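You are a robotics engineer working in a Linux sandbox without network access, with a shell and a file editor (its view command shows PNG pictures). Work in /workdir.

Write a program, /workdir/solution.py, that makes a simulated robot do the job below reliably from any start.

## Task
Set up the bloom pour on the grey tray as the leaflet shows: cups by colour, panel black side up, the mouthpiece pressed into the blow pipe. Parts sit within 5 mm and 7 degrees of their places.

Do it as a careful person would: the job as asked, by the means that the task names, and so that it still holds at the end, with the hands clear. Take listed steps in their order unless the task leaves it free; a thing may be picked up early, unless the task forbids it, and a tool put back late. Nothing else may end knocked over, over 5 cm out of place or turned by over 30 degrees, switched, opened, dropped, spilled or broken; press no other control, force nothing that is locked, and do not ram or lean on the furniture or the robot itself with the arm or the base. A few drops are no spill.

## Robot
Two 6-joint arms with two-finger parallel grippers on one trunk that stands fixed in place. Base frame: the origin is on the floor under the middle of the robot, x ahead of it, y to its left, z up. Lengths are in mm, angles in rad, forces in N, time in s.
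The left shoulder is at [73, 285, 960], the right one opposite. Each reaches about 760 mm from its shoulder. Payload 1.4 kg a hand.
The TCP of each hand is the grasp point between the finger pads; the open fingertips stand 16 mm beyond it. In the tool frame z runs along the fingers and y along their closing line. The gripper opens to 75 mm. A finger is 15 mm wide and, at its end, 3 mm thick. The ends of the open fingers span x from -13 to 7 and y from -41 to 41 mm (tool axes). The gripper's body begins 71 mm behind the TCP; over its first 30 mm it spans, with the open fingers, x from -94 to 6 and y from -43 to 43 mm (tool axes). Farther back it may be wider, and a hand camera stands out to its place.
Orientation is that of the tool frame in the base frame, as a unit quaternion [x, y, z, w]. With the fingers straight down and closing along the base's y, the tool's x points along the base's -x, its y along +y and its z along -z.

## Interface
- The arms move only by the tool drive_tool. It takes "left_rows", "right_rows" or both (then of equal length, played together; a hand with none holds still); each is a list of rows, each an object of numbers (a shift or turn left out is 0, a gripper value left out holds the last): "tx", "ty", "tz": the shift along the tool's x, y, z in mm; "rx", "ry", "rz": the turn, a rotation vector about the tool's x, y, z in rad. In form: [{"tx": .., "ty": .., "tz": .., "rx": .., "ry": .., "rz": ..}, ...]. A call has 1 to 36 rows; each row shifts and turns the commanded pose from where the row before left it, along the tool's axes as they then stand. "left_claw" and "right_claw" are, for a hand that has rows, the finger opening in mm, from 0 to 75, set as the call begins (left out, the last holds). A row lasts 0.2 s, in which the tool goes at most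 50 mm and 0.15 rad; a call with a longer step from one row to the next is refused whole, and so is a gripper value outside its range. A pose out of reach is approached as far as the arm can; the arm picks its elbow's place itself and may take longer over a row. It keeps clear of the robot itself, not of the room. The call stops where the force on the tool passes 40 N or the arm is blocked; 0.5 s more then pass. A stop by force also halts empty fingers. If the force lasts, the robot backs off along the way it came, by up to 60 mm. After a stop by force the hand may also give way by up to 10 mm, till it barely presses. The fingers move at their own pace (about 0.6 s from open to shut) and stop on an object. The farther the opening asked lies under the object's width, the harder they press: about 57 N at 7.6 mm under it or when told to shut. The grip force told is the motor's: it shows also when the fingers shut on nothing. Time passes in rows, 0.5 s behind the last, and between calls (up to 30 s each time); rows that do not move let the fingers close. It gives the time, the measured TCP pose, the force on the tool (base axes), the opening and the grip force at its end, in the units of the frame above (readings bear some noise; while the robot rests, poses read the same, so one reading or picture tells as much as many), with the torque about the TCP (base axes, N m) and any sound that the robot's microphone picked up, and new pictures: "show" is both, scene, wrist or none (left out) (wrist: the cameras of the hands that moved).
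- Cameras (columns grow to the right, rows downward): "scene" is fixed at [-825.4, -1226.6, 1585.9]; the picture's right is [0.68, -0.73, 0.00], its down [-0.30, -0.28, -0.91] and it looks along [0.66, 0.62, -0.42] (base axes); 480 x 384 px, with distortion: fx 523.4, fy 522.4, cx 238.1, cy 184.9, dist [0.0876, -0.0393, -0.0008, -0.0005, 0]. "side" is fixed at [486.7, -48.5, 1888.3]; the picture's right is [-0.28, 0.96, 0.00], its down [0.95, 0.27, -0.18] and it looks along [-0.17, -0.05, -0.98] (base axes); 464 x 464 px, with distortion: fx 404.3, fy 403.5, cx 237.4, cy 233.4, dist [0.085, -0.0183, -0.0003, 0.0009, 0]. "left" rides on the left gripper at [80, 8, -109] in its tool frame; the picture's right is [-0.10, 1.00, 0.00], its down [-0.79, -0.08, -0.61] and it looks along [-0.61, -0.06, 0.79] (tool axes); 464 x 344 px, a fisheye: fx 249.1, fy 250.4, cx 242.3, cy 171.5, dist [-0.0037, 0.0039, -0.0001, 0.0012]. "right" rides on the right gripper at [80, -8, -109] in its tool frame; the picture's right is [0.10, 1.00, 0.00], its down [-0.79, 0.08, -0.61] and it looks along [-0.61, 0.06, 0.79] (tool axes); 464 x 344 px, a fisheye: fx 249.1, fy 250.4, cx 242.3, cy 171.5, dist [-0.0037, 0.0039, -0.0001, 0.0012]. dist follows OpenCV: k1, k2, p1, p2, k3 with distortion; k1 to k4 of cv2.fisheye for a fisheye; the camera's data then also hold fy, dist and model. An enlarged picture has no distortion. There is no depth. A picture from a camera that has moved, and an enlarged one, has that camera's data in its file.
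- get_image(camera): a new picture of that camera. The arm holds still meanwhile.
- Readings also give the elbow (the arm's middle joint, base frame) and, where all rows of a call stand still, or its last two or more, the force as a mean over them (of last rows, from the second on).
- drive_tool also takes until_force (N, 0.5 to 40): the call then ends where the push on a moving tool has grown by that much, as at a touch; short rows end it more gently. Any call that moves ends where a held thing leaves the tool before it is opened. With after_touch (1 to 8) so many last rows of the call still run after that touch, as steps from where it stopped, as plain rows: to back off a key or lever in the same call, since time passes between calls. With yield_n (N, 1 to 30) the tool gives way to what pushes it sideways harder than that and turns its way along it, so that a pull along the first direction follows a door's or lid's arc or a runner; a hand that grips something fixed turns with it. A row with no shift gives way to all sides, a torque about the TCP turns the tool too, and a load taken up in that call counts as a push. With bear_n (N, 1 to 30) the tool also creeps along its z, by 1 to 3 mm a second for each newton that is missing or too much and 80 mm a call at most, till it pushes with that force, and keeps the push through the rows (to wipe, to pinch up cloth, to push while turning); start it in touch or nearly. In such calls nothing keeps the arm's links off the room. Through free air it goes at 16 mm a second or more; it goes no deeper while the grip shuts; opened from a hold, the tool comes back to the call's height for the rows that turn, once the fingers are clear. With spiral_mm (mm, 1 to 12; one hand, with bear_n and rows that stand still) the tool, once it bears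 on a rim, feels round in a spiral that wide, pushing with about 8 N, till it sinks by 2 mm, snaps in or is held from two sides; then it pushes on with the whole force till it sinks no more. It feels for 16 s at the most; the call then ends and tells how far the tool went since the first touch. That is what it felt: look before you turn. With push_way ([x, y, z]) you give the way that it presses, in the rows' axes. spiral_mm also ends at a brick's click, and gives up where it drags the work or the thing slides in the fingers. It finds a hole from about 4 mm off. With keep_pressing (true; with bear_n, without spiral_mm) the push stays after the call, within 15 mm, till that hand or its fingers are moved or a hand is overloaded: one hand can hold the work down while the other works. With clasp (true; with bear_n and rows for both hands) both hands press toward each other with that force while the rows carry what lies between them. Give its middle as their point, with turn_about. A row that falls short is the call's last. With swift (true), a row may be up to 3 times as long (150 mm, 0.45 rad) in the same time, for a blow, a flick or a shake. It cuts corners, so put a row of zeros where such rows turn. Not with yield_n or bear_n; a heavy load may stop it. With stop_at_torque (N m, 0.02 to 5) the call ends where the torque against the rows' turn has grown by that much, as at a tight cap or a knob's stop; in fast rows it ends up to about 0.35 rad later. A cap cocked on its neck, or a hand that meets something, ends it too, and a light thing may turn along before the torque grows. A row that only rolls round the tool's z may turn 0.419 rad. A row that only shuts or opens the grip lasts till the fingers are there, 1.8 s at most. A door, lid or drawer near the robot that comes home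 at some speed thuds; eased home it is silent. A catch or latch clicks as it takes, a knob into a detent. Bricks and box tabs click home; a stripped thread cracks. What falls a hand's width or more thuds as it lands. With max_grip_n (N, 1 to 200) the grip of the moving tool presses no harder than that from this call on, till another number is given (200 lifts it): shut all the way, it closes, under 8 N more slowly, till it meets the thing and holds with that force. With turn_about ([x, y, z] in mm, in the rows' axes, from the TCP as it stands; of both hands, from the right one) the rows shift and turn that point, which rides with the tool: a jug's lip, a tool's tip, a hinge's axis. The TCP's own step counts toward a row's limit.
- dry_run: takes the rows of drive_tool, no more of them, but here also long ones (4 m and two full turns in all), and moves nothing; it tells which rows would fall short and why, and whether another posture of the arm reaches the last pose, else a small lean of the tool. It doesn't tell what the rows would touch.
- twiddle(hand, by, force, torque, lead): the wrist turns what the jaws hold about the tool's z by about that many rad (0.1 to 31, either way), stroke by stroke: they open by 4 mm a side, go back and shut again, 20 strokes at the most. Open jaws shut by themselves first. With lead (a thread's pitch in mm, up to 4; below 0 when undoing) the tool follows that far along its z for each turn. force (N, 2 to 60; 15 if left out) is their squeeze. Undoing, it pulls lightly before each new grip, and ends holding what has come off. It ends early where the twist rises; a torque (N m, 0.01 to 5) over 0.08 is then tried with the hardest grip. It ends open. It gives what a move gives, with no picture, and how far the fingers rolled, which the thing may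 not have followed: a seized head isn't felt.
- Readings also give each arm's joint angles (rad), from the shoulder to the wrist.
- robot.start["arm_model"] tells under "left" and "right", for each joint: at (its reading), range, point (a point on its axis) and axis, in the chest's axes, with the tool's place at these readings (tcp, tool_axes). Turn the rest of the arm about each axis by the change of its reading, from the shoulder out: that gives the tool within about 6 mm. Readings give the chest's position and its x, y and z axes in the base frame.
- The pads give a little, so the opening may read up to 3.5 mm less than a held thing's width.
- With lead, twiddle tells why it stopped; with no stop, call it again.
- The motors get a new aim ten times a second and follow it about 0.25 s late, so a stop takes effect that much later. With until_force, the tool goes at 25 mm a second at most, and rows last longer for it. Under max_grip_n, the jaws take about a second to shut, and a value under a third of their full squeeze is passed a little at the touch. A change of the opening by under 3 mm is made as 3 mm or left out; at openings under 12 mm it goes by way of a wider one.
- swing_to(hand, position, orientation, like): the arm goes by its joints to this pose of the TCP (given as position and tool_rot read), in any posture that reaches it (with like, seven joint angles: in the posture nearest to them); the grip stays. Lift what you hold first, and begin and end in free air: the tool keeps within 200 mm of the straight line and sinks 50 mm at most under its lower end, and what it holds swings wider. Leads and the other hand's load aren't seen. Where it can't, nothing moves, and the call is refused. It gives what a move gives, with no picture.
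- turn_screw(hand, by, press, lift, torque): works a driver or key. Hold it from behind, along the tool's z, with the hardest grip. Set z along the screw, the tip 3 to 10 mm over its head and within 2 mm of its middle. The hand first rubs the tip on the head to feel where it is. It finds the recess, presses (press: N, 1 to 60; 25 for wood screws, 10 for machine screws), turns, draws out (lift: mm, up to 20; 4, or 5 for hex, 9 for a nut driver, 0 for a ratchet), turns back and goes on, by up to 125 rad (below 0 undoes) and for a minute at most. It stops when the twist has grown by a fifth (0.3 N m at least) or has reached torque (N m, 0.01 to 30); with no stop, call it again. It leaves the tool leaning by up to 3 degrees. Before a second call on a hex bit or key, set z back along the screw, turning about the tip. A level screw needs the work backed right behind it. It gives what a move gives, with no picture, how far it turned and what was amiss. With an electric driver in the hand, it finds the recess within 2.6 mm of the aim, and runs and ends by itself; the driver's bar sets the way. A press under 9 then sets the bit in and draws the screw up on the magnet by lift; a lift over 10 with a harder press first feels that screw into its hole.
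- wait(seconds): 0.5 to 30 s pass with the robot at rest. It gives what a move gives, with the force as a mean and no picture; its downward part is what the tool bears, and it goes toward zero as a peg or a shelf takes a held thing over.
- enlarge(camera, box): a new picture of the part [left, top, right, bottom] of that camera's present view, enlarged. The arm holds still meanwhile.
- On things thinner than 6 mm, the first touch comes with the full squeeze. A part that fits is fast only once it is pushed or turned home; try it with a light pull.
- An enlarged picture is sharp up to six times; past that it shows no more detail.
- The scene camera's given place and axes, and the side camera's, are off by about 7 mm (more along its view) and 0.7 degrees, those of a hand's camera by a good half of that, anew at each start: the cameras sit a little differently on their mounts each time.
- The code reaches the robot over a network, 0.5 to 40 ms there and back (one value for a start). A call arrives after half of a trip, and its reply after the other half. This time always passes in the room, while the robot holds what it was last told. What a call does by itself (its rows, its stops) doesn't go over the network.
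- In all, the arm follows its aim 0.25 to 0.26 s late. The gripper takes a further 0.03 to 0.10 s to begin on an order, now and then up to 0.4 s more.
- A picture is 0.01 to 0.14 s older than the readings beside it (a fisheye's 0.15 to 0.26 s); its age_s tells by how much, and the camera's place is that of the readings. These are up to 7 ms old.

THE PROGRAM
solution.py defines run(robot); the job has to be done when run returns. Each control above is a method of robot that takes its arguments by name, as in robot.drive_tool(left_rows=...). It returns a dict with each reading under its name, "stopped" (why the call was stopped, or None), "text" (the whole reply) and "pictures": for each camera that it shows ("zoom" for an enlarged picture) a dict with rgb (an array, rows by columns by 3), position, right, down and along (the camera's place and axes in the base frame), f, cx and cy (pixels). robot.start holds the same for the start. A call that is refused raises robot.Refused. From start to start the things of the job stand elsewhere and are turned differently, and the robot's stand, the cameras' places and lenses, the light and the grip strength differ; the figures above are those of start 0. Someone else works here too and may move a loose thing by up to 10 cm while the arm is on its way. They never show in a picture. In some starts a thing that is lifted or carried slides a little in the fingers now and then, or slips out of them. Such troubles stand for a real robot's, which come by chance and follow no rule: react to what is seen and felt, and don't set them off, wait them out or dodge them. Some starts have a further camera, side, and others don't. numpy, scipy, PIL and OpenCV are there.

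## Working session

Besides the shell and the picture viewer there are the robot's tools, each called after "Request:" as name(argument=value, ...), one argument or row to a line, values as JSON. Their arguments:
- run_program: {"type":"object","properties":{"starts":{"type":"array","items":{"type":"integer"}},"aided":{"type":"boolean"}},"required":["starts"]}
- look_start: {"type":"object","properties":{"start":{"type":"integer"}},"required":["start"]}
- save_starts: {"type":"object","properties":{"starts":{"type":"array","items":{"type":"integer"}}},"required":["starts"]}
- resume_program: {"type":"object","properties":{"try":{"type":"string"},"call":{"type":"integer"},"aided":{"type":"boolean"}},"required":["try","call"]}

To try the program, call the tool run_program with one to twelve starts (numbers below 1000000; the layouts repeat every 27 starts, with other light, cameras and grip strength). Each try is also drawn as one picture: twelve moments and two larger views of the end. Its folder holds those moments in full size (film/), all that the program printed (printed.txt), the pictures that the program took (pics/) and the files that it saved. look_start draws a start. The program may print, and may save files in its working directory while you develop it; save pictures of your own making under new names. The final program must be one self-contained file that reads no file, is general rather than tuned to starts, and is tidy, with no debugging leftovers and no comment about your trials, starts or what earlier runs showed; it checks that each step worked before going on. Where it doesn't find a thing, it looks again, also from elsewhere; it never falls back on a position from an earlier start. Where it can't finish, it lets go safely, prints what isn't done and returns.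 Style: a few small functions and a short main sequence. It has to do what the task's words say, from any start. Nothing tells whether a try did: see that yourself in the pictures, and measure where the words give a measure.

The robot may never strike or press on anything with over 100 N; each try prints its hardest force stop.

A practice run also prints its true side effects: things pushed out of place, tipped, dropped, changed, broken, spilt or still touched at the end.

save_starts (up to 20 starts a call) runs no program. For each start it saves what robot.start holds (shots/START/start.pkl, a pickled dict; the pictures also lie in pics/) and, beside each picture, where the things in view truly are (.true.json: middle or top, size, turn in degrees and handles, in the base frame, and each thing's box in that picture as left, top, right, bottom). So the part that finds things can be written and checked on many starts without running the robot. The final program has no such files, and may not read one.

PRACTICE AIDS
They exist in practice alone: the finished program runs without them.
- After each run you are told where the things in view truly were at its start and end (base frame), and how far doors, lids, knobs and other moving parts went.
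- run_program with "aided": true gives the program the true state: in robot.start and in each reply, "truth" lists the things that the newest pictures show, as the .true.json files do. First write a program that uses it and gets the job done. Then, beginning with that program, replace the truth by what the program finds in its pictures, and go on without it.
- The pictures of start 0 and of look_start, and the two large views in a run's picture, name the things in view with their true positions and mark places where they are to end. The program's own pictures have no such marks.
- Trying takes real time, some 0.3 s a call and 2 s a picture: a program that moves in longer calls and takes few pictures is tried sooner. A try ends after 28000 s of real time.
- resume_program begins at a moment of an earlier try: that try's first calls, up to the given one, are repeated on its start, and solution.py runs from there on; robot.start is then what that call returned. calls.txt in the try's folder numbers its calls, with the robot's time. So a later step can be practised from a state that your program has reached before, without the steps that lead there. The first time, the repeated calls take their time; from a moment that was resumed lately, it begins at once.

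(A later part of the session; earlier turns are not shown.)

```bash
cd /workdir; cat lk.sh; grep -n "held up" runs/081_start17/dbg.txt | head -3; N=$(grep -n "held up" runs/081_start17/dbg.txt | head -1 | cut -d: -f1); sed -n "$((N-45)),$((N+25))p" runs/081_start17/dbg.txt | cut -c1-220; cat src/d_hand.py
```

```text
#!/bin/bash
./lg.sh $1 | grep -e "^==" -e FAIL -e STOP -e TEXT -e REACH -e REFUSED -e RELOC -e found -e PUT -e SAY -e END | sed -E "s/stopped in row [0-9]+ .(left|right) hand.: //; s/; the commanded.*//" | sed 's/^== call/==/; s/ cost / c/; s/ yaw / y/; s/ pitch / p/; s/ PUT .* misfit/ P/' | awk '/^==/{printf "\n"} {printf "%s;", $0}' | cut -c1-${2:-330}; echo
196:  SAY the left arm was stopped: held up in a narrow place
== call 389 t624 right bottle [ -14.6 -412.7] -> [ 35. 128.   5.] cost 15 yaw 36 pitch 50 h 42
  grip 56 -> 56.6 0.0N z 292.1
  #68 cal r 314/0.78 [-0.  -2.  -3.3 -0.5 -0.2  0.1]
  #68 refit bottle 143/0.63 [ 0.6 -1.4  2.4 -0.2 -0.1 -0.8] -> [ -13.9 -414.     1.9] yaw 6 lean 0.2 
  creep 7mm n2  [ 0.6 -0.1 -0.7] w1.3 f4 g56.6/0.0
  creep 54mm n8  [-0.1  0.3  0.2] w2.2 f4 g56.6/0.0
  #69 refit bottle 78/0.81 [ 0.9 -1.1  0.7 -0.1 -0.1  1.3] -> [ -12.8 -415.     2.7] yaw 7 lean 0.4 
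  creep 2mm n2  [-0.2 -0.9  0.5] w0.8 f4 g56.6/0.1
  grip 0 -> 27.2 11.8N z 44.8
  took 27.2 11.8N z 45
  creep 35mm n6  [ 0.3 -0.  -0.2] w2.6 f4 
  #71 cal r 116/0.64 [-0.1  1.6  1.6  0.3 -0.   0.1]
  #71 cal2 r 304/0.79 [ 0.   0.5 -0.8  0.1  0.1 -0.1]
  #71 hold 113/0.67 [ 0.6  0.3  0.5 -0.2 -0.3  0.4] 
  creep 8mm n2  [-0.1  0.2  0.8] w1.3 f2 
  #73 cal r 102/0.59 [-0.4  0.4 -0.2  0.   0.   0.1]
  #73 cal2 r 288/0.80 [ 0.   0.6 -1.   0.1  0.  -0.1]
  #73 hold 121/0.72 [ 0.8 -0.  -0.8 -0.   0.6  0. ] 
  creep 4mm n6  [-0.   0.1 -1.2] w1.3 f3 
  creep 7mm n4  [-1.3 -0.3 -1.9] w1.4 f3 
  creep 10mm n5  [0.6 1.2 1.6] w2.3 f8 
  grip 46 -> 46.1 0.1N z 48.6
  creep 0mm n1  [ 0. -0.  0.] w0.0 f1 
  creep 30mm n5  [-0.2  0.3  0.4] w3.1 f7 
  #75 cal r 156/0.70 [ 0.8  1.4  1.7  0.2 -0.2  0.1]
  #75 cal2 r 411/0.83 [-0.1 -0.2 -0.6  0.1  0.1 -0.1]
  #75 refit bottle 117/0.74 [ 1.2 -0.4  0.  -0.   0.   0.7] -> [ 36.1 128.6   5. ] yaw 46 lean 0.1 
  PUT bottle misfit [1.3 0.1]
== call 449 t737 left pot [ 99.8 240.3] -> [6. 0. 5.] cost 14 yaw -74 pitch 0 h 56
  grip 75 -> 75.0 0.0N z 300.7
  #77 cal l 181/0.87 [ 0.2  0.4 -0.3  0.   0.   0. ]
  #77 refit pot 484/0.78 [ 0.8  0.1  0.6  0.  -0.  -1.7] -> [100.6 240.5   1.1] yaw -1 lean 0.0 
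  creep 7mm n3  [-1.6  0.7 -1.4] w2.5 f2 
  creep 14mm n4  [ 1.1 -0.3  1.7] w3.9 f1 
  #78 refit pot 261/0.89 [-0.1 -0.5 -0.4  0.   0.  -1.1] -> [100.5 240.    0.7] yaw -2 lean 0.1 
  creep 2mm n3  [-0.7 -0.4  0.1] w1.6 f7 
  grip 64 -> 64.0 0.0N z 76.7
  creep 10mm n3  [0.5 1.  1.2] w1.2 f7 g64.0/0.0
  creep 4mm n3  [1.2 0.3 1.4] w2.3 f3 g64.1/0.1
  creep 5mm n2  [ 0.2 -0.2  2.5] w0.6 f5 g64.2/1.5
  creep 5mm n2  [0.1 0.7 2.3] w0.8 f4 g64.2/1.4
  creep 5mm n2  [-0.1  0.3  2. ] w0.8 f4 g64.4/1.7
  took 64.4 2.1N z 57
  creep 35mm n8  [-0.2  0.8 -0.6] w3.7 f8 g64.4/2.1
   TEXT 503 heard: crack
  SAY the left arm was stopped: held up in a narrow place
  grip 75 -> 75.0 0.1N z 89.0
  RELOCATE pot
  #79 cal l 190/0.58 [-1.1  2.7 -0.8  0.2  0.2  0.1]
  #79 refit pot 17/0.06 [ 2.3 -1.8  0.2  0.   0.   0.3] -> [ 99.8 240.3   0.6] yaw 1 lean 0.0 
  #79 refit pot 16/0.25 [ 0.5  0.6 -0.  -0.   0.  -0. ] -> [6. 0. 5.] yaw 0 lean 0.0 
  #80 cal l 268/0.85 [-0.4  0.7 -0.6  0.1  0.1  0. ]
  #80 refit pot 38/0.07 [10.  11.5 -0.8 -0.1 -0.   1.2] -> [ 99.8 240.3   0.6] yaw 1 lean 0.0 
  #80 refit pot 47/0.13 [ 0.1  5.5 -0.5 -0.1 -0.1  0.7] -> [6. 0. 5.] yaw 0 lean 0.0 
  #81 cal l 372/0.76 [ 1.6  0.2  0.7  0.  -0.2  0. ]
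  #81 refit pot 100/0.11 [  8.1 -15.3   0.4  -0.1   0.2  -2.1] -> [ 99.8 240.3   0.6] yaw 1 lean 0.0 
  #81 refit pot 101/0.16 [-1.6  4.6 -1.7 -0.1  0.   1.5] -> [6. 0. 5.] yaw 0 lean 0.0 
  #81 refit pot 404/0.45 [-0.   0.   0.   0.1  0.1  0.4] -> [ 16.4 208.    7.5] yaw -0 lean 7.1 
  found pot [ 16.4 208.    7.5]
== call 519 t851 left pot [ 16.4 208. ] -> [6. 0. 5.] cost 12 yaw -30 pitch 7 h 56
  grip 75 -> 75.0 0.0N z 295.0
  #83 cal l 336/0.84 [-0.1 -0.1 -0.2  0.   0.1  0.1]
  #83 refit pot 156/0.31 [ 1.4 -0.3  0.5 -1.5 -1.8 -0.2] -> [ 16.4 208.    7.5] yaw -0 lean 7.1 
  RELOCATE pot
  #84 cal l 354/0.86 [ 0.3  0.5 -0.5  0.1  0.   0.1]
  #84 refit pot 119/0.43 [ 0.9 -0.7 -0.2 -0.8 -0.1  0.2] -> [ 16.4 208.    7.5] yaw -0 lean 7.1 
  #85 cal l 224/0.65 [-0.6  0.2  0.   0.   0.   0. ]
  #85 refit pot 267/0.43 [ 0.6 -0.5  0.1 -0.6 -0.1  0.2] -> [ 16.4 208.    7.5] yaw -0 lean 7.1 
  #85 refit pot 268/0.44 [ 0.  -0.   0.  -0.1 -0.   0.1] -> [ 17.  207.4   7.7] yaw 0 lean 7.8 
  found pot [ 17.  207.4   7.7]
  SAY things have been moved near the pot
# ---------------------------------------------------------------- one arm with its gripper and camera

TRAY_GUESS = (390.0, 70.0, 729.0)
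PLATFORM = Solid(box((-300, -430, 797), (162, 430, 859)))
BACKLASH = np.array([3.0, 1.0, 1.0, 1.5, 2.5, 2.7]) / 1000
TRIM_SHARES = np.array([1.5, 1.0, 1.0, 10.0, 10.0, 3.0]) / 1000
STIFFNESS, FIRMEST_PUSH = np.array([80, 80, 80, 10, 10, 10]) * 1000, 30
STRETCHED = 1.1
STRIDES = np.cumsum([3, 4, 6] + [8] * 30)
ROW_KEYS = ("tx", "ty", "tz", "rx", "ry", "rz")

# What the arm's model may be off by: joint zeros, the shoulder's place and tilt, the gripper's seat,
# the lengths of the long links, and a small part of the joint angles that changes with every move.
ZEROS, PLACE, TILT, FLANGE, STRETCH, PLAY = (slice(*span) for span in itertools.pairwise((0, 6, 9, 11, 17, 19, 25)))
MODEL_DOUBT = np.r_[0.08, 0.03, 0.03, 0.045, 0.035, 0.035, 120, 160, 20, 0.008, 0.008,
                    2, 2, 3, 0.006, 0.006, 0.006, 3, 3, np.full(6, 0.002)]


def usual_leads(angles):
    """How far (rad) an aim has to lie below or above each joint to move it against friction, which grows with its load."""
    reach, level = np.hypot(*forward(angles)[:2, 3]) / 100, abs(np.sin(angles[1:4].sum()))
    return np.array([[-7, -5.7 * reach, -19, -11 - 8 * level, -13, -10], [7, 4.0 * reach, 13, 10 + 8 * level, 12, 10]]) / 1000


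class Hand:
    """Moves the tool to true poses in the tray's frame, and learns the arm's errors from pictures."""

    def __init__(self, robot, side):
        self.robot, self.side = robot, side
        self.sign = 1 if side == "left" else -1
        self.shoulder = np.add(robot.start["chest position"], (60, 300 * self.sign, 0))
        self.errors, self.covariance = np.zeros(len(MODEL_DOUBT)), np.diag(MODEL_DOUBT ** 2)
        self.reply = robot.start
        self.aim = self.angles = self.motor_angles()
        self.leads = usual_leads(self.angles)
        picture = robot.start["pictures"][side]
        camera = shift(picture["position"] - self.shoulder)
        camera[:3, :3] = Rotation.from_matrix(np.c_[picture["right"], picture["down"], picture["along"]]).as_matrix()
        self.mount = inverse(forward(self.angles)) @ camera
        self.lens = View(picture, camera, gripper_shape(75).at(inverse(self.mount)))
        self.held, self.hold = None, None

    def motor_angles(self):
        angles = np.delete(self.reply[f"{self.side}_joint angles"], 2) - (0, 0, 0, 0, np.pi / 2, 0)
        return angles * (-self.sign, 1, 1, 1, -self.sign, -self.sign)

    @property
    def gap(self):
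        return self.reply[f"{self.side}_finger_gap"]

    @property
    def squeeze(self):
        return self.reply[f"{self.side}_grasp_force"]

    def mean_squeeze(self):
        readings = [self.squeeze]
        for _ in range(3):
            self.reply = self.robot.wait(seconds=0.5)
            readings.append(self.squeeze)
        return np.mean(readings)

    def grips(self):
        """Tells whether the fingers still hold their thing; the reading of a light grip flickers, so it is repeated."""
        if not self.held or not max(0.4, self.held.kind.width - 6) < self.gap < self.held.kind.width + 3:
            return False
        for _ in range(3):
            if self.squeeze > 0.4:
                return True
            self.reply = self.robot.wait(seconds=0.5)
        return False

    def false_alarm(self, stopped):
        """The robot takes a light grip for a lost one now and then."""
        return "left the tool" in stopped and self.grips()

    def root(self, errors):
        tilt = errors[..., TILT]
        return shift(self.shoulder - TRAY_GUESS + errors[..., PLACE]) @ turn(0, tilt[..., 0]) @ turn(1, tilt[..., 1])

    def pose_for(self, errors):
        flange = forward(self.angles + errors[..., ZEROS] + errors[..., PLAY], errors[..., STRETCH])
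        return self.root(errors) @ flange @ moved_by(errors[..., FLANGE])

    @property
    def pose(self):
        return self.pose_for(self.errors)

    @property
    def camera(self):
        return self.pose @ self.mount

    def angles_for(self, poses):
        errors = self.errors
        flange = inverse(self.root(errors)) @ poses @ inverse(moved_by(errors[FLANGE]))
        return backward(flange, errors[STRETCH]) - errors[ZEROS] - errors[PLAY]

    def own(self, position, yaw, pitch):
        """A tool pose given from the shoulder, with y and yaw (degrees) counted away from the other arm."""
        mirrored = np.multiply(position, (1, self.sign, 1))
        return self.root(self.errors) @ shift(mirrored) @ pointing(*np.radians([yaw * self.sign, pitch]))

    @property
    def rest(self):
        """Out of the other arm's way, as far as the wall on the left allows."""
        return self.own((220, 0, 60), 0, 25) if self.side == "left" else self.own((195, 105, 60), 28, 25)

    def balls(self, angles, gap):
        """Centres and radii of balls that fill the lower arm and the gripper."""
        return arm_balls(self.root(self.errors), angles + self.errors[ZEROS], gap)

    def guard_room(self, angles, gap):
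        """The room (mm) before the robot's own guard would keep the arm off its platform or its shoulder."""
        centres, radii = arm_balls(np.eye(4), angles, gap)
        margins = np.where((radii > 11) & (radii < 14), 15, 9)
        margins[-len(CAMERA_BALLS):] = 2
        platform = PLATFORM.distance(centres + self.shoulder) - margins
        shoulder = np.linalg.norm(centres - np.clip(centres, -100 * Z, 20 * Z), axis=2) - np.interp(centres[..., 2], (-65, -25), (45, 68))
        return (np.minimum(platform, shoulder) - radii).min(1)

    # -- moving

    def play(self, aims, **options):
        """Sends joint aims as rows, split where a row would be too long; returns why the robot stopped early, if it did."""
        for _ in range(3):
            steps = step_between(forward(np.array([self.aim, *aims[:-1]])), forward(np.array(aims)))
            counts = np.ceil(np.linalg.norm(steps.reshape(-1, 2, 3), axis=2) / (48, 0.14)).max(1).clip(1).astype(int)
            aims = np.vstack([np.linspace(a, b, n + 1)[1:] for a, b, n in zip([self.aim, *aims], aims, counts)])
        for first in range(0, len(aims), 36):
            part = np.vstack([self.aim, aims[first:first + 36]])
            rows = [dict(zip(ROW_KEYS, step.tolist())) for step in step_between(forward(part[:-1]), forward(part[1:]))]
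            self.reply = self.robot.drive_tool(**{f"{self.side}_rows": rows}, **options)
            self.follow_readings(part)
            if stopped := self.reply["stopped"] or ("out of reach" in self.reply["text"] and "out of reach"):
                self.aim = self.motor_angles()
                self.slacken()
                return stopped
        return None

    def swing(self, aim):
        """Gives the joints aims close by, and exactly so: rows miss them by what the elbow makes of a millimetre."""
        tool = shift(self.shoulder) @ forward(aim)
        with contextlib.suppress(self.robot.Refused):
            self.reply = self.robot.swing_to(hand=self.side, position=tool[:3, 3].tolist(), like=self.reply[f"{self.side}_joint angles"],
                                             orientation=Rotation.from_matrix(tool[:3, :3]).as_quat().tolist())
            self.follow_readings(np.array([self.aim, aim]))

    def slacken(self):
        """Makes the present pose the commanded one, whatever the robot has made of the command."""
        self.swing(self.motor_angles())

    def follow_readings(self, aims):
        """Takes in the new joint readings; a link trails its motor by the backlash."""
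        motors, before = self.motor_angles(), self.angles
        trailing = before
        for aim in aims:
            trailing = np.clip(trailing, aim - self.leads[1], aim - self.leads[0])
        way = np.sign(aims[-1] - trailing) * (np.abs(aims - aims[-1]).max(0) > 3 * self.leads[1])
        self.angles = np.clip(np.where(way, motors - way * BACKLASH, before), motors - BACKLASH, motors + BACKLASH)
        self.aim = aims[-1]
        kept = np.exp(-np.abs(self.angles - before).sum() / 0.3)
        scale = np.ones(len(self.errors))
        scale[PLAY] = kept
        self.errors, self.covariance = self.errors * scale, self.covariance * np.outer(scale, scale)
        self.covariance += np.diag((1 - scale ** 2) * MODEL_DOUBT ** 2)

    def move(self, *waypoints, pace=30.0, rests=3):
        """Goes along straight lines, `pace` mm a row, each joint's aim leading it by what its friction takes."""
        poses = []
        for a, b in itertools.pairwise([self.pose, *waypoints]):
            count = int(way_length(a, b) / pace) + 1
            poses.extend(between(a, b, np.arange(1, count + 1) / count))
        path = self.angles_for(np.array(poses))
        if joint_room(path).min() < min(-0.02, joint_room(self.angles) - 0.02):
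            raise NoWay(f"the {self.side} arm cannot reach")
        lead, aims = self.aim - self.angles, []
        for before, angles in itertools.pairwise([self.angles, *path]):
            self.leads = usual_leads(angles)
            lead = np.clip(lead + 8 * (angles - before), *self.leads)
            aims.append(np.clip(angles + lead, JOINT_LOW, JOINT_HIGH))
        stopped = self.play(aims + aims[-1:] * rests)
        self.leads *= 0.75
        self.learn_leads(path[-1], np.abs(self.aim - self.angles) > self.leads[1])
        return stopped

    def learn_leads(self, wanted, pushed):
        """What a pushed joint falls short or overshoots corrects its lead, up to twice the usual one."""
        side = (self.aim > self.angles).astype(int), np.arange(6)
        self.leads[side] = np.where(pushed, self.aim - wanted + 0.6 * (wanted - self.angles), self.leads[side])
        most = 2 * usual_leads(self.angles)
        self.leads = np.clip(self.leads, most * [[1], [0]], most * [[0], [1]])

    def nudge(self, angles):
        """One short step of the joints that are off."""
        off = angles - self.angles
        pushed = np.abs(off) > 0.0012
        aim = np.where(pushed, angles + np.where(off > 0, self.leads[1], self.leads[0]), self.aim).clip(JOINT_LOW, JOINT_HIGH)
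        before, exact = self.angles, aim[2] < STRETCHED
        if exact:
            self.swing(aim)
        stopped = self.play([aim] if exact else [aim, aim])
        stuck = pushed & (np.abs(self.angles - before) < 0.0005)
        self.leads += 0.002 * stuck * [-1 * (off < 0), off > 0]
        self.learn_leads(angles, pushed & (np.abs(off) > 0.004) | pushed & ~stuck)
        return stopped

    def trimmed(self, miss, point):
        """Joint angles that shift a point of the tool's frame a little, mostly by the wrist, whose steps are finest."""
        nudged = carry(forward(self.angles + self.errors[ZEROS] + 1e-5 * np.eye(7, 6)), [point])[:, 0]
        slopes = (nudged[:6] - nudged[6]).T / 1e-5
        gain = slopes.T * TRIM_SHARES[:, None] ** 2
        return self.angles + gain @ np.linalg.solve(slopes @ gain + np.diag([0.05, 0.05, 2]), miss)

    def close_in(self, goal, tolerance, point):
        angles, height = self.angles_for(goal), max(2.5, tolerance + 1)
        for _ in range(7):
            stopped = self.nudge(angles)
            if stopped and "blocked" not in stopped and not self.false_alarm(stopped):
                return False
            miss = (carry(goal, [point]) - carry(self.pose, [point]))[0]
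            if np.linalg.norm(miss[:2]) < tolerance and abs(miss[2]) < height:
                return True
            fine = np.linalg.norm(miss[:2]) < 3.5 and abs(miss[2]) < height
            angles = self.trimmed(miss, point) if fine else self.angles_for(goal)
        return np.linalg.norm(miss) < tolerance + 2

    def within_reach(self, goal, point):
        """The goal or, where the joints cannot take it, a pose that has the point there but is turned less."""
        poses = between(goal, self.pose, np.linspace(0, 1, 9))
        poses[:, :3, 3] += carry(goal, [point]) - carry(poses, [point])[:, 0]
        return poses[joint_room(self.angles_for(poses)).clip(max=0).argmax()]

    def creep(self, goal, tolerance=3.0, point=np.zeros(3), on_the_way=3.0):
        """Goes straight in short steps, each held to the line by the readings; tells whether it got there.

        The tolerances (mm) are for a point of the tool's frame. What blocks the way feels only a few newtons.
        """
        start, goal = self.pose, self.within_reach(goal, point)
        if joint_room(self.angles_for(goal)) < min(0, joint_room(self.angles)) - 0.015:
            return False
        length = way_length(start, goal)
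        for gone in STRIDES[STRIDES < length - 1.5]:
            if not self.close_in(between(start, goal, gone / length), on_the_way, point):
                return False
        return self.close_in(goal, tolerance, point)

    def thread(self, poses, room):
        """Follows close-set poses, step by step where the room (mm) is narrow; returns why it stopped, if it did."""
        for narrow, part in itertools.groupby(range(len(poses)), lambda k: room[k] < 11):
            part = poses[list(part)]
            if not narrow and (stopped := self.move(*part[::-3][::-1])):
                return stopped
            if narrow and not all(self.close_in(pose, 3, self.hold[:3, 3]) and self.grips() for pose in part):
                return "held up in a narrow place"
        return None

    def press_home(self):
        """Pushes down harder and harder; tells whether something snapped home or has had the firmest push.

        Each joint is given just its share of the force, since any push to the side would slide the tray.
        """
        start, trim, force, snapped_at = self.pose, 0, 0, np.inf
        while force < min(FIRMEST_PUSH, snapped_at + 4) and np.linalg.norm((self.pose - start)[:2, 3]) < 6:
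            force += 2
            wanted = self.angles_for(raised(start, (self.pose - start)[2, 3]))
            trim += 0.6 * (wanted - self.angles)
            levers = (forward(wanted + 1e-5 * np.eye(6)) - forward(wanted))[:, 2, 3] / 1e-5
            aim = wanted + trim - force * levers / STIFFNESS
            stopped = self.play([(self.aim + aim) / 2, aim, aim])
            if "snap" in self.reply["text"]:
                snapped_at = force
            if stopped:
                break
        self.play([*np.linspace(self.aim, self.angles_for(raised(self.pose, 0.25 * force)), 6)[1:]])
        return snapped_at < np.inf or force == FIRMEST_PUSH

    def grip(self, opening, force=200):
        """Sets the fingers to a whole number of millimetres, with the arm's joints slack."""
        self.leads = 0.75 * usual_leads(self.angles)
        self.slacken()
        self.play([self.aim] * 3, max_grip_n=force, **{f"{self.side}_claw": float(round(opening))})

    # -- seeing

    def sees(self, points):
        """Which points of the tool's frame lie within the camera's picture."""
        self.lens.pose = self.mount
        return self.lens.holds(self.lens.pixels(points))

    def picture(self, around=None):
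        """The camera's view; with points given, an enlargement of the part that shows them."""
        gripper = gripper_shape(self.gap).at(inverse(self.mount))
        if around is None:
            return View(self.robot.get_image(camera=self.side)["pictures"][self.side], self.camera, gripper)
        self.lens.pose = self.camera
        pixels = self.lens.pixels(np.asarray(around))
        half = np.clip(np.ptp(pixels, axis=0).max() / 2 + 8, 39, 170)
        middle = np.clip((pixels.min(0) + pixels.max(0)) / 2, half, self.lens.size - half - 1)
        box = [int(round(edge)) for edge in (*(middle - half), *(middle + half))]
        return View(self.robot.enlarge(camera=self.side, box=box)["pictures"]["zoom"], self.camera, gripper)

    def find_fingers(self):
        """Measures where the camera sits on the gripper; tells whether that worked."""
        view, fingers, here = self.picture(), gripper_shape(self.gap), np.eye(4)
        view.pose, view.screens = self.mount, ()
        steps = np.array([(*offset, 0, 0, 0) for offset in itertools.product(np.arange(-15, 15.1, 1.5), repeat=3)])
        starts = steps[np.argsort(-pose_scores([view], fingers, here, steps, (), 1))[:4]]
        fit = max((Fit([view], fingers, here, doubt(4, 0.3), (), FINE[2:], start) for start in starts), key=lambda fit: fit.seen)
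        if fit.good:
            self.mount = inverse(fit.pose) @ self.mount
        return fit.good

    def sensitivity(self):
        """How the tray would seem to move for each error of the model."""
        nudged = self.pose_for(self.errors + 1e-5 * np.eye(len(self.errors)))
        return step_between(np.eye(4), self.pose @ inverse(nudged)).T / 1e-5

    def learn(self, weight, pull, noise):
        """A Kalman update from what a fit tells about the tray's seeming pose."""
        slopes = self.sensitivity()
        gain = self.covariance @ slopes.T @ np.linalg.inv(np.eye(6) + weight @ (slopes @ self.covariance @ slopes.T + noise))
        self.errors = self.errors + gain @ pull
        self.covariance = self.covariance - gain @ weight @ slopes @ self.covariance
        self.covariance = (self.covariance + self.covariance.T) / 2

    def calibrate(self, views, landmarks, others, noise):
        """Corrects the model by landmarks in views just taken; `noise` is the doubt about their places.

        Where they fit clearly better with more play in the joints, the model is trusted that much less.
        """
        slopes, loosened = self.sensitivity(), self.covariance.copy()
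        loosened[PLAY, PLAY] += 0.005 ** 2 * np.eye(6)
        for view in views:
            view.pose = self.camera
        fit = best_fit(views, landmarks, np.eye(4), slopes @ self.covariance @ slopes.T + noise, others)
        if fit.expected > 100 and fit.share < 0.7:
            loose = best_fit(views, landmarks, np.eye(4), slopes @ loosened @ slopes.T + noise, others)
            if loose.good and loose.seen * loose.share > 1.25 * fit.seen * fit.share:
                fit, self.covariance = loose, loosened
        if fit.good:
            self.learn(fit.weight, fit.pull, noise + np.outer(fit.step, fit.step) * 0.01)
        return fit


FIT_NOISE = doubt(0.15, 0.04)
```

View /workdir/runs/081_start17/film.png

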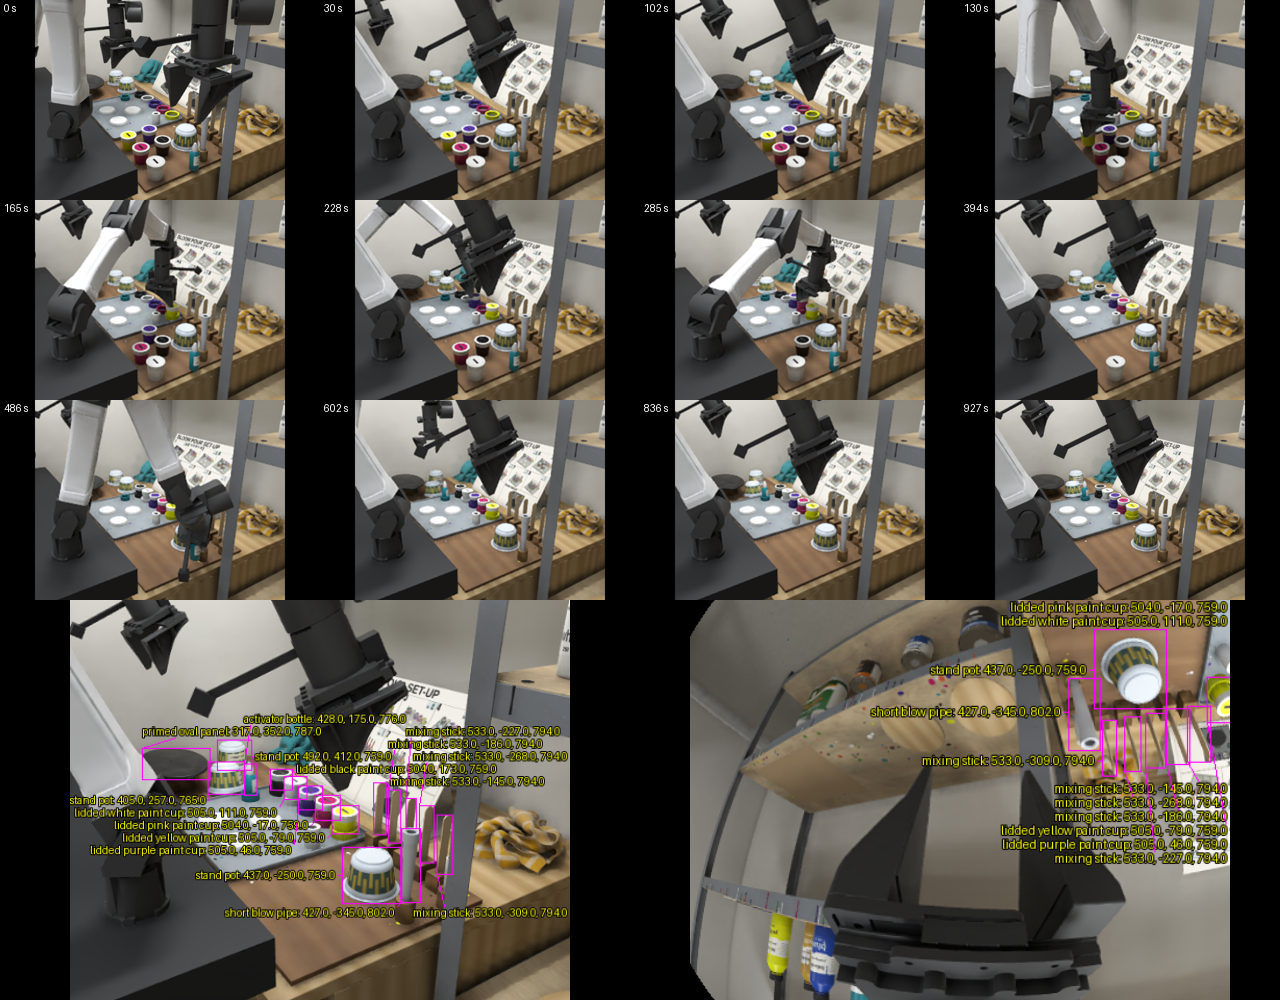

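```bash
cd /workdir; cat wg.py; ls runs/081_start17 | head -20; sed -n '470,508p' runs/081_start17/calls.txt | cut -c1-200; cat x/dbg.py | head -80; for s in 11 12 25; do echo $s; awk '/^== .* pot /{p=1} /^== .* panel /{p=0} p' runs/081_start$s/dbg.txt | grep -e "^==" -e "grip 6" -e "g6" -e took -e TEXT -e SAY| cut -c1-110; done
```

```text
import glob,re,sys,json,numpy as np
from lay import OFFS
def pots(n):
    out=[]
    for f in glob.glob(f'shots/{n%27}/pics/*.true.json'):
        d=json.load(open(f)); d=d if isinstance(d,list) else d.get('things',d)
        out+=[(t['centre'][0]-342.3-OFFS[n%27][0],t['centre'][1]+3.1-OFFS[n%27][1],t['yaw']) for t in d if 'pot' in t['name']]
    return np.array(out)
rows=[]
for f in sorted(glob.glob('runs/066*/dbg.txt')+glob.glob('runs/07*/dbg.txt')):
    L=open(f).read().split('\n'); head=''; n=int(re.search(r'start(\d+)',f).group(1)); P=pots(n)
    for i,l in enumerate(L):
        if l.startswith('=='): head=l; first=True
        m=re.match(r'  grip (6[1234]) -> ([\d.]+)',l)
        if m and 'pot' in head and first and len(P):
            first=False
            xy=np.array(re.search(r'\[(.*?)\]',head).group(1).split(),float); k=np.linalg.norm(P[:,:2]-xy,axis=1).argmin()
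            if np.linalg.norm(P[k,:2]-xy)>5: continue
            yaw=float(head.split('yaw ')[1].split()[0])
            s=' CRACK' if 'crack' in L[i-1] else ''
            for j in range(i+1,min(i+9,len(L))):
                mm=re.search(r'\[(.*)\].* g([\d.]+)/([\d.]+)',L[j])
                if 'crack' in L[j]: s+=' CRACK'; continue
                if not mm or 'creep' not in L[j]: break
                s+=f" {float(mm.group(1).split()[2]):+.0f}:{mm.group(3)}"
            if s: rows.append(((yaw-P[k,2])%90,f[5:8]+'_'+str(n),head.split()[4][0],'p'+head.split('pitch ')[1].split()[0],m.group(2),s))
for r in sorted(rows): print(f'{r[0]:.0f}',*r[1:])
calls.txt
dbg.txt
film
film.png
log.pkl
moves.pkl
pics
printed.txt
solution.py
state107.pkl
state163.pkl
state246.pkl
state322.pkl
state34.pkl
state389.pkl
state449.pkl
state519.pkl
state529.pkl
state539.pkl
state549.pkl
470 550.9 s drive_tool
471 552.0 s wait
472 553.0 s wait
473 554.0 s wait
474 554.9 s drive_tool
475 555.8 s drive_tool
476 556.8 s drive_tool
477 557.8 s wait
478 558.8 s wait
479 559.8 s wait
480 560.7 s drive_tool
481 561.6 s drive_tool
482 562.6 s wait
483 563.6 s wait
484 564.6 s wait
485 565.6 s drive_tool
486 566.5 s drive_tool
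487 567.5 s wait
488 568.5 s wait
489 569.5 s wait
490 570.5 s drive_tool
491 571.4 s drive_tool
492 572.4 s wait
493 573.4 s wait
494 574.5 s wait
495 575.6 s drive_tool
496 576.5 s drive_tool
497 577.5 s drive_tool
498 578.4 s drive_tool
499 579.3 s drive_tool
500 580.2 s drive_tool
501 581.2 s drive_tool
502 582.1 s drive_tool
503 585.5 s drive_tool
504 586.5 s drive_tool
505 587.5 s wait
506 588.5 s wait
507 589.5 s wait
508 590.5 s wait
import pickle, time, sys, traceback
np.set_printoptions(precision=1, suppress=True, linewidth=200)
LOG=[]; DEG=np.array([1,1,1,57.3,57.3,57.3]); T0=time.time(); CALLS=[0]; BENCH=[]
def P(x,y,z,yaw=0,pitch=0): return shift((x,y,z))@pointing(np.radians(yaw),np.radians(pitch))
TRUTH=[]; TIMES={}; DBG=open('dbg.txt','w')
def dbg(*a): print(*a,file=DBG,flush=True)
class Counted:
    def __init__(s,r): s.r=r; s.start=r.start; s.Refused=r.Refused
    def __getattr__(s,n):
        def f(**k):
            t=time.time()
            try: a=getattr(s.r,n)(**k); CALLS[0]+=1; TIMES[n]=TIMES.get(n,0)+np.array([1,time.time()-t])
            except s.Refused as e: CALLS[0]+=1; dbg('   REFUSED',CALLS[0],n,str(e)[:200]); raise
            if 'truth' in a and n in('get_image','enlarge'): TRUTH[:]=a['truth']
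            if a.get('stopped'): dbg('   STOP',CALLS[0],a['stopped'])
            if 'out of reach' in a.get('text',''): dbg('   REACH',CALLS[0],a['text'][a['text'].find('out of reach'):][:160])
            if n in('drive_tool','swing_to'):
                for line in a['text'].split('\n'):
                    if line and not line.startswith(('left_','right_','time_s','chest','stopped','left joints allow','right joints allow','stops so far')) and 'out of reach' not in line: dbg('   TEXT',CALLS[0],line[:250])
            return a
        return f
def wrap(owner,name,after):
    old=getattr(owner,name) if not isinstance(owner,dict) else owner[name]
    def new(*a,**k):
        r=old(*a,**k); after(r,*a,**k); return r
    new.__name__=name
    if isinstance(owner,dict): owner[name]=new
    else: setattr(owner,name,new)
def _pic(v,self,around=None):
    f=sys._getframe(1); names=[]
    while f and len(names)<4:
        if f.f_code.co_name not in('new','look','<listcomp>'): names.append(f.f_code.co_name)
        f=f.f_back
    LOG.append(dict(tag='<'.join(names),side=self.side,v=v,tool=self.pose,angles=self.angles,gap=self.gap,mount=self.mount,held=str(self.held),hold=self.hold,t=self.reply['time_s'],call=CALLS[0],things=snap()))
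    if len(LOG)>16: freeze(LOG[-17])
def freeze(l):
    if 'v' in l: l['view']={k:x for k,x in l.pop('v').__dict__.items() if k!='images'}; l['view']['screens']=[(s.corners.astype('f4'),s.planes.astype('f4')) for s in l['view']['screens']]
def snap(): return [(t.kind.name,t.paint,t.pose) for t in BENCH[0].things] if BENCH else []
def resnap():
    for l in LOG[-2:]:
        if l['t']==LOG[-1]['t']: l['things']=snap()
wrap(Hand,'picture',_pic)
wrap(Bench,'__init__',lambda r,self,*a: BENCH.append(self))
def fs(f): return f'{f.seen}/{f.share:.2f}'
wrap(Hand,'calibrate',lambda f,self,*a: f.expected and dbg(f'  #{len(LOG)-1} cal{"" if a[3] is FIT_NOISE else 2} {self.side[0]} {fs(f)}',f.step*DEG))
_creep=Hand.creep
def creep(self,goal,tol=3.0,point=np.zeros(3),*a):
    c=CALLS[0]; start=self.pose; TR.clear(); r=_creep(self,goal,tol,point,*a)
    p0,p1=carry(start,[point])[0],carry(goal,[point])[0]; u=unit(p1-p0); d=np.array([carry(T,[point])[0]-p0 for T in TR]); w=np.linalg.norm(d-np.outer(d@u,u),axis=1).max() if len(TR) else 0
    dbg(f'  creep {np.linalg.norm(p1-p0):.0f}mm n{CALLS[0]-c}','' if r else 'FAIL',carry(self.pose,[point])[0]-p1,f'w{w:.1f} f{np.linalg.norm(self.reply[self.side+"_force"]):.0f}',f'g{self.gap}/{self.squeeze}' if 55<self.gap<67 else ''); return r
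Hand.creep=creep; TR=[]
wrap(Hand,'nudge',lambda r,self,*a,**k: TR.append(self.pose))
wrap(Hand,'grip',lambda r,self,o,*a: dbg(f"  grip {o:.0f} -> {self.gap:.1f} {self.reply[self.side+'_grasp_force']:.1f}N z {self.pose[2,3]:.1f}"))
MOVES=[]
def _fr(r,self,aims): MOVES.append(dict(side=self.side,aims=aims,motors=self.motor_angles(),held=str(self.held),t=self.reply['time_s'],force=self.reply[self.side+'_force'],gap=self.gap,squeeze=self.squeeze,torque=self.reply[self.side+'_wrist_torque'],call=CALLS[0],leads=self.leads.copy(),stopped=self.reply['stopped']))
wrap(Hand,'follow_readings',_fr)
G=globals()
def terr(t):
    h=BENCH[0].hands[1]; d=np.round((np.array([47.7,73.1])-h.errors[PLACE][:2])/50)*50; o=np.r_[d+(342.3,-3.1),729]
    mid={'cup':25,'bottle':42,'pot':30,'panel':3,'stick':65,'pipe':73}.get(t.kind.name)
    c=[x for x in TRUTH if t.kind.name in x['name'] and (not t.paint or t.paint in x['name'])]
    if not c or mid is None: return ''
    p=carry(t.pose,[mid*Z])[0]+o; x=min(c,key=lambda x:np.linalg.norm(p-x['centre'])); return 'ERR'+str(p-x['centre'])
wrap(G,'refit',lambda f,b,v,t: (dbg(f'  #{len(LOG)-1} refit {t} {fs(f)}',f.step*DEG,'->',t.pose[:3,3],f'yaw {np.degrees(heading(t.pose)):.0f} lean {np.degrees(lean(t.pose)):.1f}',terr(t)),resnap()))
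wrap(G,'measure_hold',lambda f,b,v,h: (dbg(f'  #{len(LOG)-1} hold {fs(f)}',f.step*DEG,terr(h.held)),resnap()))
_bring=bring
def bring(b,l):
    save(b); T=l.rest@l.take; y=T[:3,1]
    dbg(f"== call {CALLS[0]} t{time.time()-T0:.0f} {l.hand.side} {l.thing} {l.rest[:2,3]} -> {l.place.pose[:3,3]} cost {l.cost:.0f} yaw {np.degrees(np.arctan2(-y[0],y[1])):.0f} pitch {np.degrees(np.arccos(-T[2,2])):.0f} h {l.grasp[2,3]:.0f}")
    NOW[:]=[l.thing]
    return _bring(b,l)
NOW=[]
def panel_truth(h,tag):
    if not(NOW and NOW[0].kind is PANEL and 'truth' in h.robot.start): return
    T=h.robot.get_image(camera='scene')['truth']; hh=BENCH[0].hands[1]; o=np.r_[np.round((np.array([47.7,73.1])-hh.errors[PLACE][:2])/50)*50+(342.3,-3.1),729]
    dbg('  TRUE',tag,[(np.round(np.array(t['centre'])-o,1).tolist(),t.get('yaw')) for t in T if 'panel' in t['name'] or 'pot' in t['name'] and tag!='x'],'belief',carry(h.pose@h.hold if h.held else NOW[0].pose,[3*Z])[0])
_grip=Hand.grip
def grip(h,o,*a):
    m=o==0 or h.held
    if m: panel_truth(h,'before')
11
== call 574 t910 left pot [ 79.6 240.1] -> [6. 0. 5.] cost 13 yaw 0 pitch 0 h 56
  grip 64 -> 63.8 0.1N z 77.0
  creep 11mm n3  [-0.2 -0.1  2.1] w1.7 f2 g63.8/0.0
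  creep 5mm n2  [-0.2 -0.1  2.4] w0.4 f4 g63.9/1.2
  creep 5mm n2  [ 0.3 -0.1  1.5] w0.4 f5 g63.9/1.4
  creep 5mm n3  [ 0.  -0.1  2. ] w0.6 f5 g63.9/1.7
  took 63.9 1.7N z 59
  creep 35mm n7  [ 0.7 -0.4 -0.8] w2.6 f4 g63.9/2.3
  creep 15mm n4  [ 0.7 -1.1  0.7] w1.7 f4 g63.9/1.9
  creep 4mm n1  [-1.  -0.3 -0.4] w1.0 f3 g63.9/1.4
  creep 8mm n2  [-1.5 -0.4 -0.2] w1.6 f3 g63.9/2.0
  creep 5mm n2  [-1.4  1.1  1. ] w1.6 f10 g63.9/1.8
== call 656 t1020 right pot [  44.7 -297. ] -> [-82. -54.   5.] cost 15 yaw 93 pitch 10 h 56
  grip 64 -> 63.9 0.2N z 74.8
  creep 9mm n3  [0.1 0.5 0.9] w1.4 f3 g63.9/0.0
  creep 4mm n1  [-0.2  0.4  0.3] w0.4 f7 g64.1/0.7
  creep 3mm n1  [0.2 0.5 2.4] w0.4 f5 g64.1/0.3
  creep 5mm n2  [0.9 0.6 2.2] w0.9 f7 g64.1/0.8
  took 64.1 1.5N z 59
  creep 35mm n6  [-0.8 -0.3  0.2] w2.4 f3 g64.1/0.6
  creep 16mm n4  [-0.7 -1.3 -0.1] w1.4 f2 g64.1/1.7
  creep 3mm n1  [ 0.1  0.3 -0.5] w0.1 f3 g64.1/1.4
  creep 7mm n2  [-0.7 -0.8 -1.1] w1.0 f2 g64.1/1.1
  creep 4mm n1  [0.5 0.7 2.3] w1.4 f4 g64.1/0.8
== call 722 t1104 left pot [ 99.5 365. ] -> [-82.  54.   5.] cost 18 yaw 1 pitch 0 h 56
  grip 64 -> 63.9 0.0N z 76.1
  creep 10mm n4  [-0.6  0.4  1. ] w1.5 f2 g64.1/0.2
  creep 4mm n2  [0.  0.2 1.2] w0.2 f4 g64.3/1.0
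  creep 4mm n1  [0.1 0.2 2.2] w0.2 f6 g64.3/1.5
  creep 5mm n2  [-0.   0.2  2.3] w0.2 f6 g64.3/1.6
  took 64.3 1.6N z 59
  creep 35mm n6  [ 0.5 -0.5 -0.6] w1.2 f4 g64.3/1.7
  creep 15mm n4  [0.5 0.2 0.5] w1.9 f2 g64.3/1.7
  creep 4mm n1  [ 0.5  0.9 -0.2] w1.0 f2 g64.3/1.6
  creep 8mm n2  [-0.5  1.2  0.2] w1.3 f3 g64.3/2.1
  creep 5mm n2  [-0.4 -0.3  1.6] w0.7 f5 g64.3/2.2
12
== call 611 t946 left pot [141.4 245. ] -> [6. 0. 5.] cost 16 yaw 1 pitch 20 h 55
  grip 64 -> 63.7 0.0N z 71.8
  creep 9mm n3  [0.7 0.2 1.4] w0.6 f3 g63.7/0.1
  creep 4mm n2  [1.4 0.1 1. ] w1.3 f4 g64.0/0.7
  creep 4mm n1  [1.  0.2 1.8] w0.4 f5 g64.2/1.5
  creep 5mm n8  [ 1.7 -0.1  0.6] w1.8 f6 g64.2/1.7
  took 64.2 0.9N z 55
  creep 35mm n6  [-1.1  0.3  0.4] w2.7 f4 g64.2/1.3
  creep 12mm n3  [-0.5 -1.2  0. ] w2.8 f3 g64.2/1.6
  creep 6mm n2  [ 0.6 -0.6  1.3] w0.8 f7 g64.2/1.4
  creep 9mm n4  [ 0.9  0.2 -0.6] w3.5 f6 g64.2/1.7
  creep 4mm n1  [-0.3 -0.1  1. ] w0.6 f4 g64.2/1.7
== call 698 t1063 right pot [  44.7 -296.8] -> [-82. -54.   5.] cost 15 yaw 90 pitch 10 h 56
  grip 64 -> 64.0 0.0N z 74.4
  creep 9mm n3  [0.5 0.  0.8] w1.1 f5 g64.0/0.7
  creep 4mm n1  [1.4 0.2 2.5] w1.1 f4 g64.0/1.0
  creep 6mm n2  [1.5 0.  1.8] w1.0 f5 g64.2/1.7
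  creep 5mm n2  [ 0.5 -0.8  0.4] w0.9 f6 g64.2/1.2
  took 64.2 1.8N z 57
  creep 35mm n7  [-1.4 -0.  -1.5] w2.2 f3 g64.2/1.9
  creep 15mm n4  [-1.3 -0.8 -1.5] w1.5 f7 g64.2/1.8
  creep 2mm n1  [-0.7 -0.8 -0.1] w0.9 f8 g64.2/2.1
  creep 8mm n2  [0.3 1.3 0.2] w1.4 f3 g64.2/1.9
  creep 5mm n2  [-0.8  0.9  2.5] w1.0 f4 g64.2/1.8
== call 768 t1154 left pot [ 73.3 377.7] -> [-82.  54.   5.] cost 21 yaw 91 pitch 30 h 55
  grip 64 -> 64.0 0.1N z 75.3
  creep 10mm n3  [0.1 0.7 0.8] w0.6 f3 g64.0/0.1
  creep 4mm n1  [0.3 0.7 2.3] w0.4 f4 g64.2/0.4
  creep 5mm n2  [-0.6  0.3  1.2] w0.7 f4 g64.2/1.6
  creep 4mm n2  [-0.1  0.3  1.9] w0.8 f6 g64.2/1.5
  took 64.2 1.7N z 58
  creep 35mm n6  [-0.6 -1.   0. ] w1.1 f3 g64.2/1.2
  creep 12mm n5  [-0.2  0.5  0.5] w2.6 f3 g64.2/1.3
  creep 4mm n1  [ 0.1 -1.5  0.5] w1.5 f5 g64.2/1.4
  creep 9mm n3  [ 0.6 -2.6  1.3] w2.4 f4 g64.2/1.5
  creep 7mm n2  [ 0.3 -0.4  2.4] w1.3 f5 g64.2/2.2
25
== call 544 t811 left pot [ 99.4 240.1] -> [6. 0. 5.] cost 14 yaw -76 pitch 0 h 56
  grip 64 -> 63.9 0.0N z 75.4
  creep 10mm n3  [-1.2 -0.4 -0. ] w1.2 f9 g64.2/0.6
  creep 3mm n1  [ 0.4 -0.6  2.5] w1.4 f7 g64.2/1.1
  creep 6mm n3  [ 1.2 -0.3  0.9] w1.3 f4 g64.2/0.7
  creep 4mm n1  [ 1.2 -0.2  2.4] w0.4 f5 g64.2/1.6
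  creep 6mm n4  [ 1.4 -0.1  2.1] w1.2 f6 g64.2/2.3
  took 64.2 1.6N z 56
  creep 35mm n6  [-1.2  0.4  0. ] w1.3 f4 g64.2/1.7
  creep 13mm n3  [ 0.4  0.9 -0.5] w1.1 f3 g64.2/2.0
  creep 3mm n1  [ 1.3 -0.1  0.2] w1.3 f8 g64.2/2.4
  creep 8mm n2  [ 0.6 -0.6  0.5] w1.2 f2 g64.2/1.8
  creep 6mm n2  [ 1.2 -0.6  0.3] w1.3 f9 g64.2/2.1
== call 628 t922 right pot [  44.9 -296.9] -> [-82. -54.   5.] cost 15 yaw 118 pitch 0 h 56
  grip 64 -> 63.9 0.0N z 76.0
  creep 10mm n3  [ 0.2 -0.7  1.2] w0.8 f2 g63.9/0.1
  creep 4mm n1  [ 0.1 -0.7  0.6] w0.6 f3 g63.9/0.0
  creep 4mm n1  [0.5 0.5 1.3] w0.9 f4 g64.2/0.3
  creep 4mm n1  [0.7 0.5 2.1] w0.5 f4 g64.2/1.1
  creep 5mm n2  [0.9 0.5 1.5] w0.8 f7 g64.2/1.2
  took 64.2 1.4N z 56
  creep 35mm n6  [-0.7  0.1 -2.1] w1.0 f3 g64.2/1.3
  creep 15mm n4  [-0.6  1.2  0.7] w2.5 f3 g64.2/1.2
  creep 4mm n1  [-0.2 -1.1 -0.4] w1.1 f6 g64.2/1.5
  creep 8mm n2  [-0.3 -0.6 -0.3] w1.3 f3 g64.2/0.9
  creep 5mm n2  [-0.8 -0.8  2.7] w1.3 f5 g64.2/1.6
== call 702 t1023 left pot [ 99.3 364.9] -> [-82.  54.   5.] cost 17 yaw -0 pitch 0 h 56
  grip 64 -> 63.9 0.0N z 75.9
  creep 10mm n3  [ 0.6 -0.1  1.8] w1.4 f3 g64.2/0.2
  creep 5mm n5  [ 0.9 -0.2  0.8] w1.7 f4 g64.2/0.4
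  creep 4mm n2  [1.3 0.1 2. ] w0.9 f10 g64.2/0.9
  creep 5mm n2  [ 1.2 -0.1  0.7] w1.0 f4 g64.2/1.4
  took 64.2 2.4N z 57
  creep 35mm n7  [0.7 0.2 0.7] w4.8 f3 g64.5/2.1
  creep 13mm n3  [ 0.  -0.2  0.2] w1.2 f3 g64.5/2.2
  creep 3mm n1  [-0.2 -0.3 -0.3] w0.3 f4 g64.5/2.3
  creep 8mm n2  [-0.3  1.5 -0.2] w1.5 f3 g64.5/2.8
  creep 5mm n2  [0.1 0.6 1.2] w0.3 f4 g64.5/2.6
```

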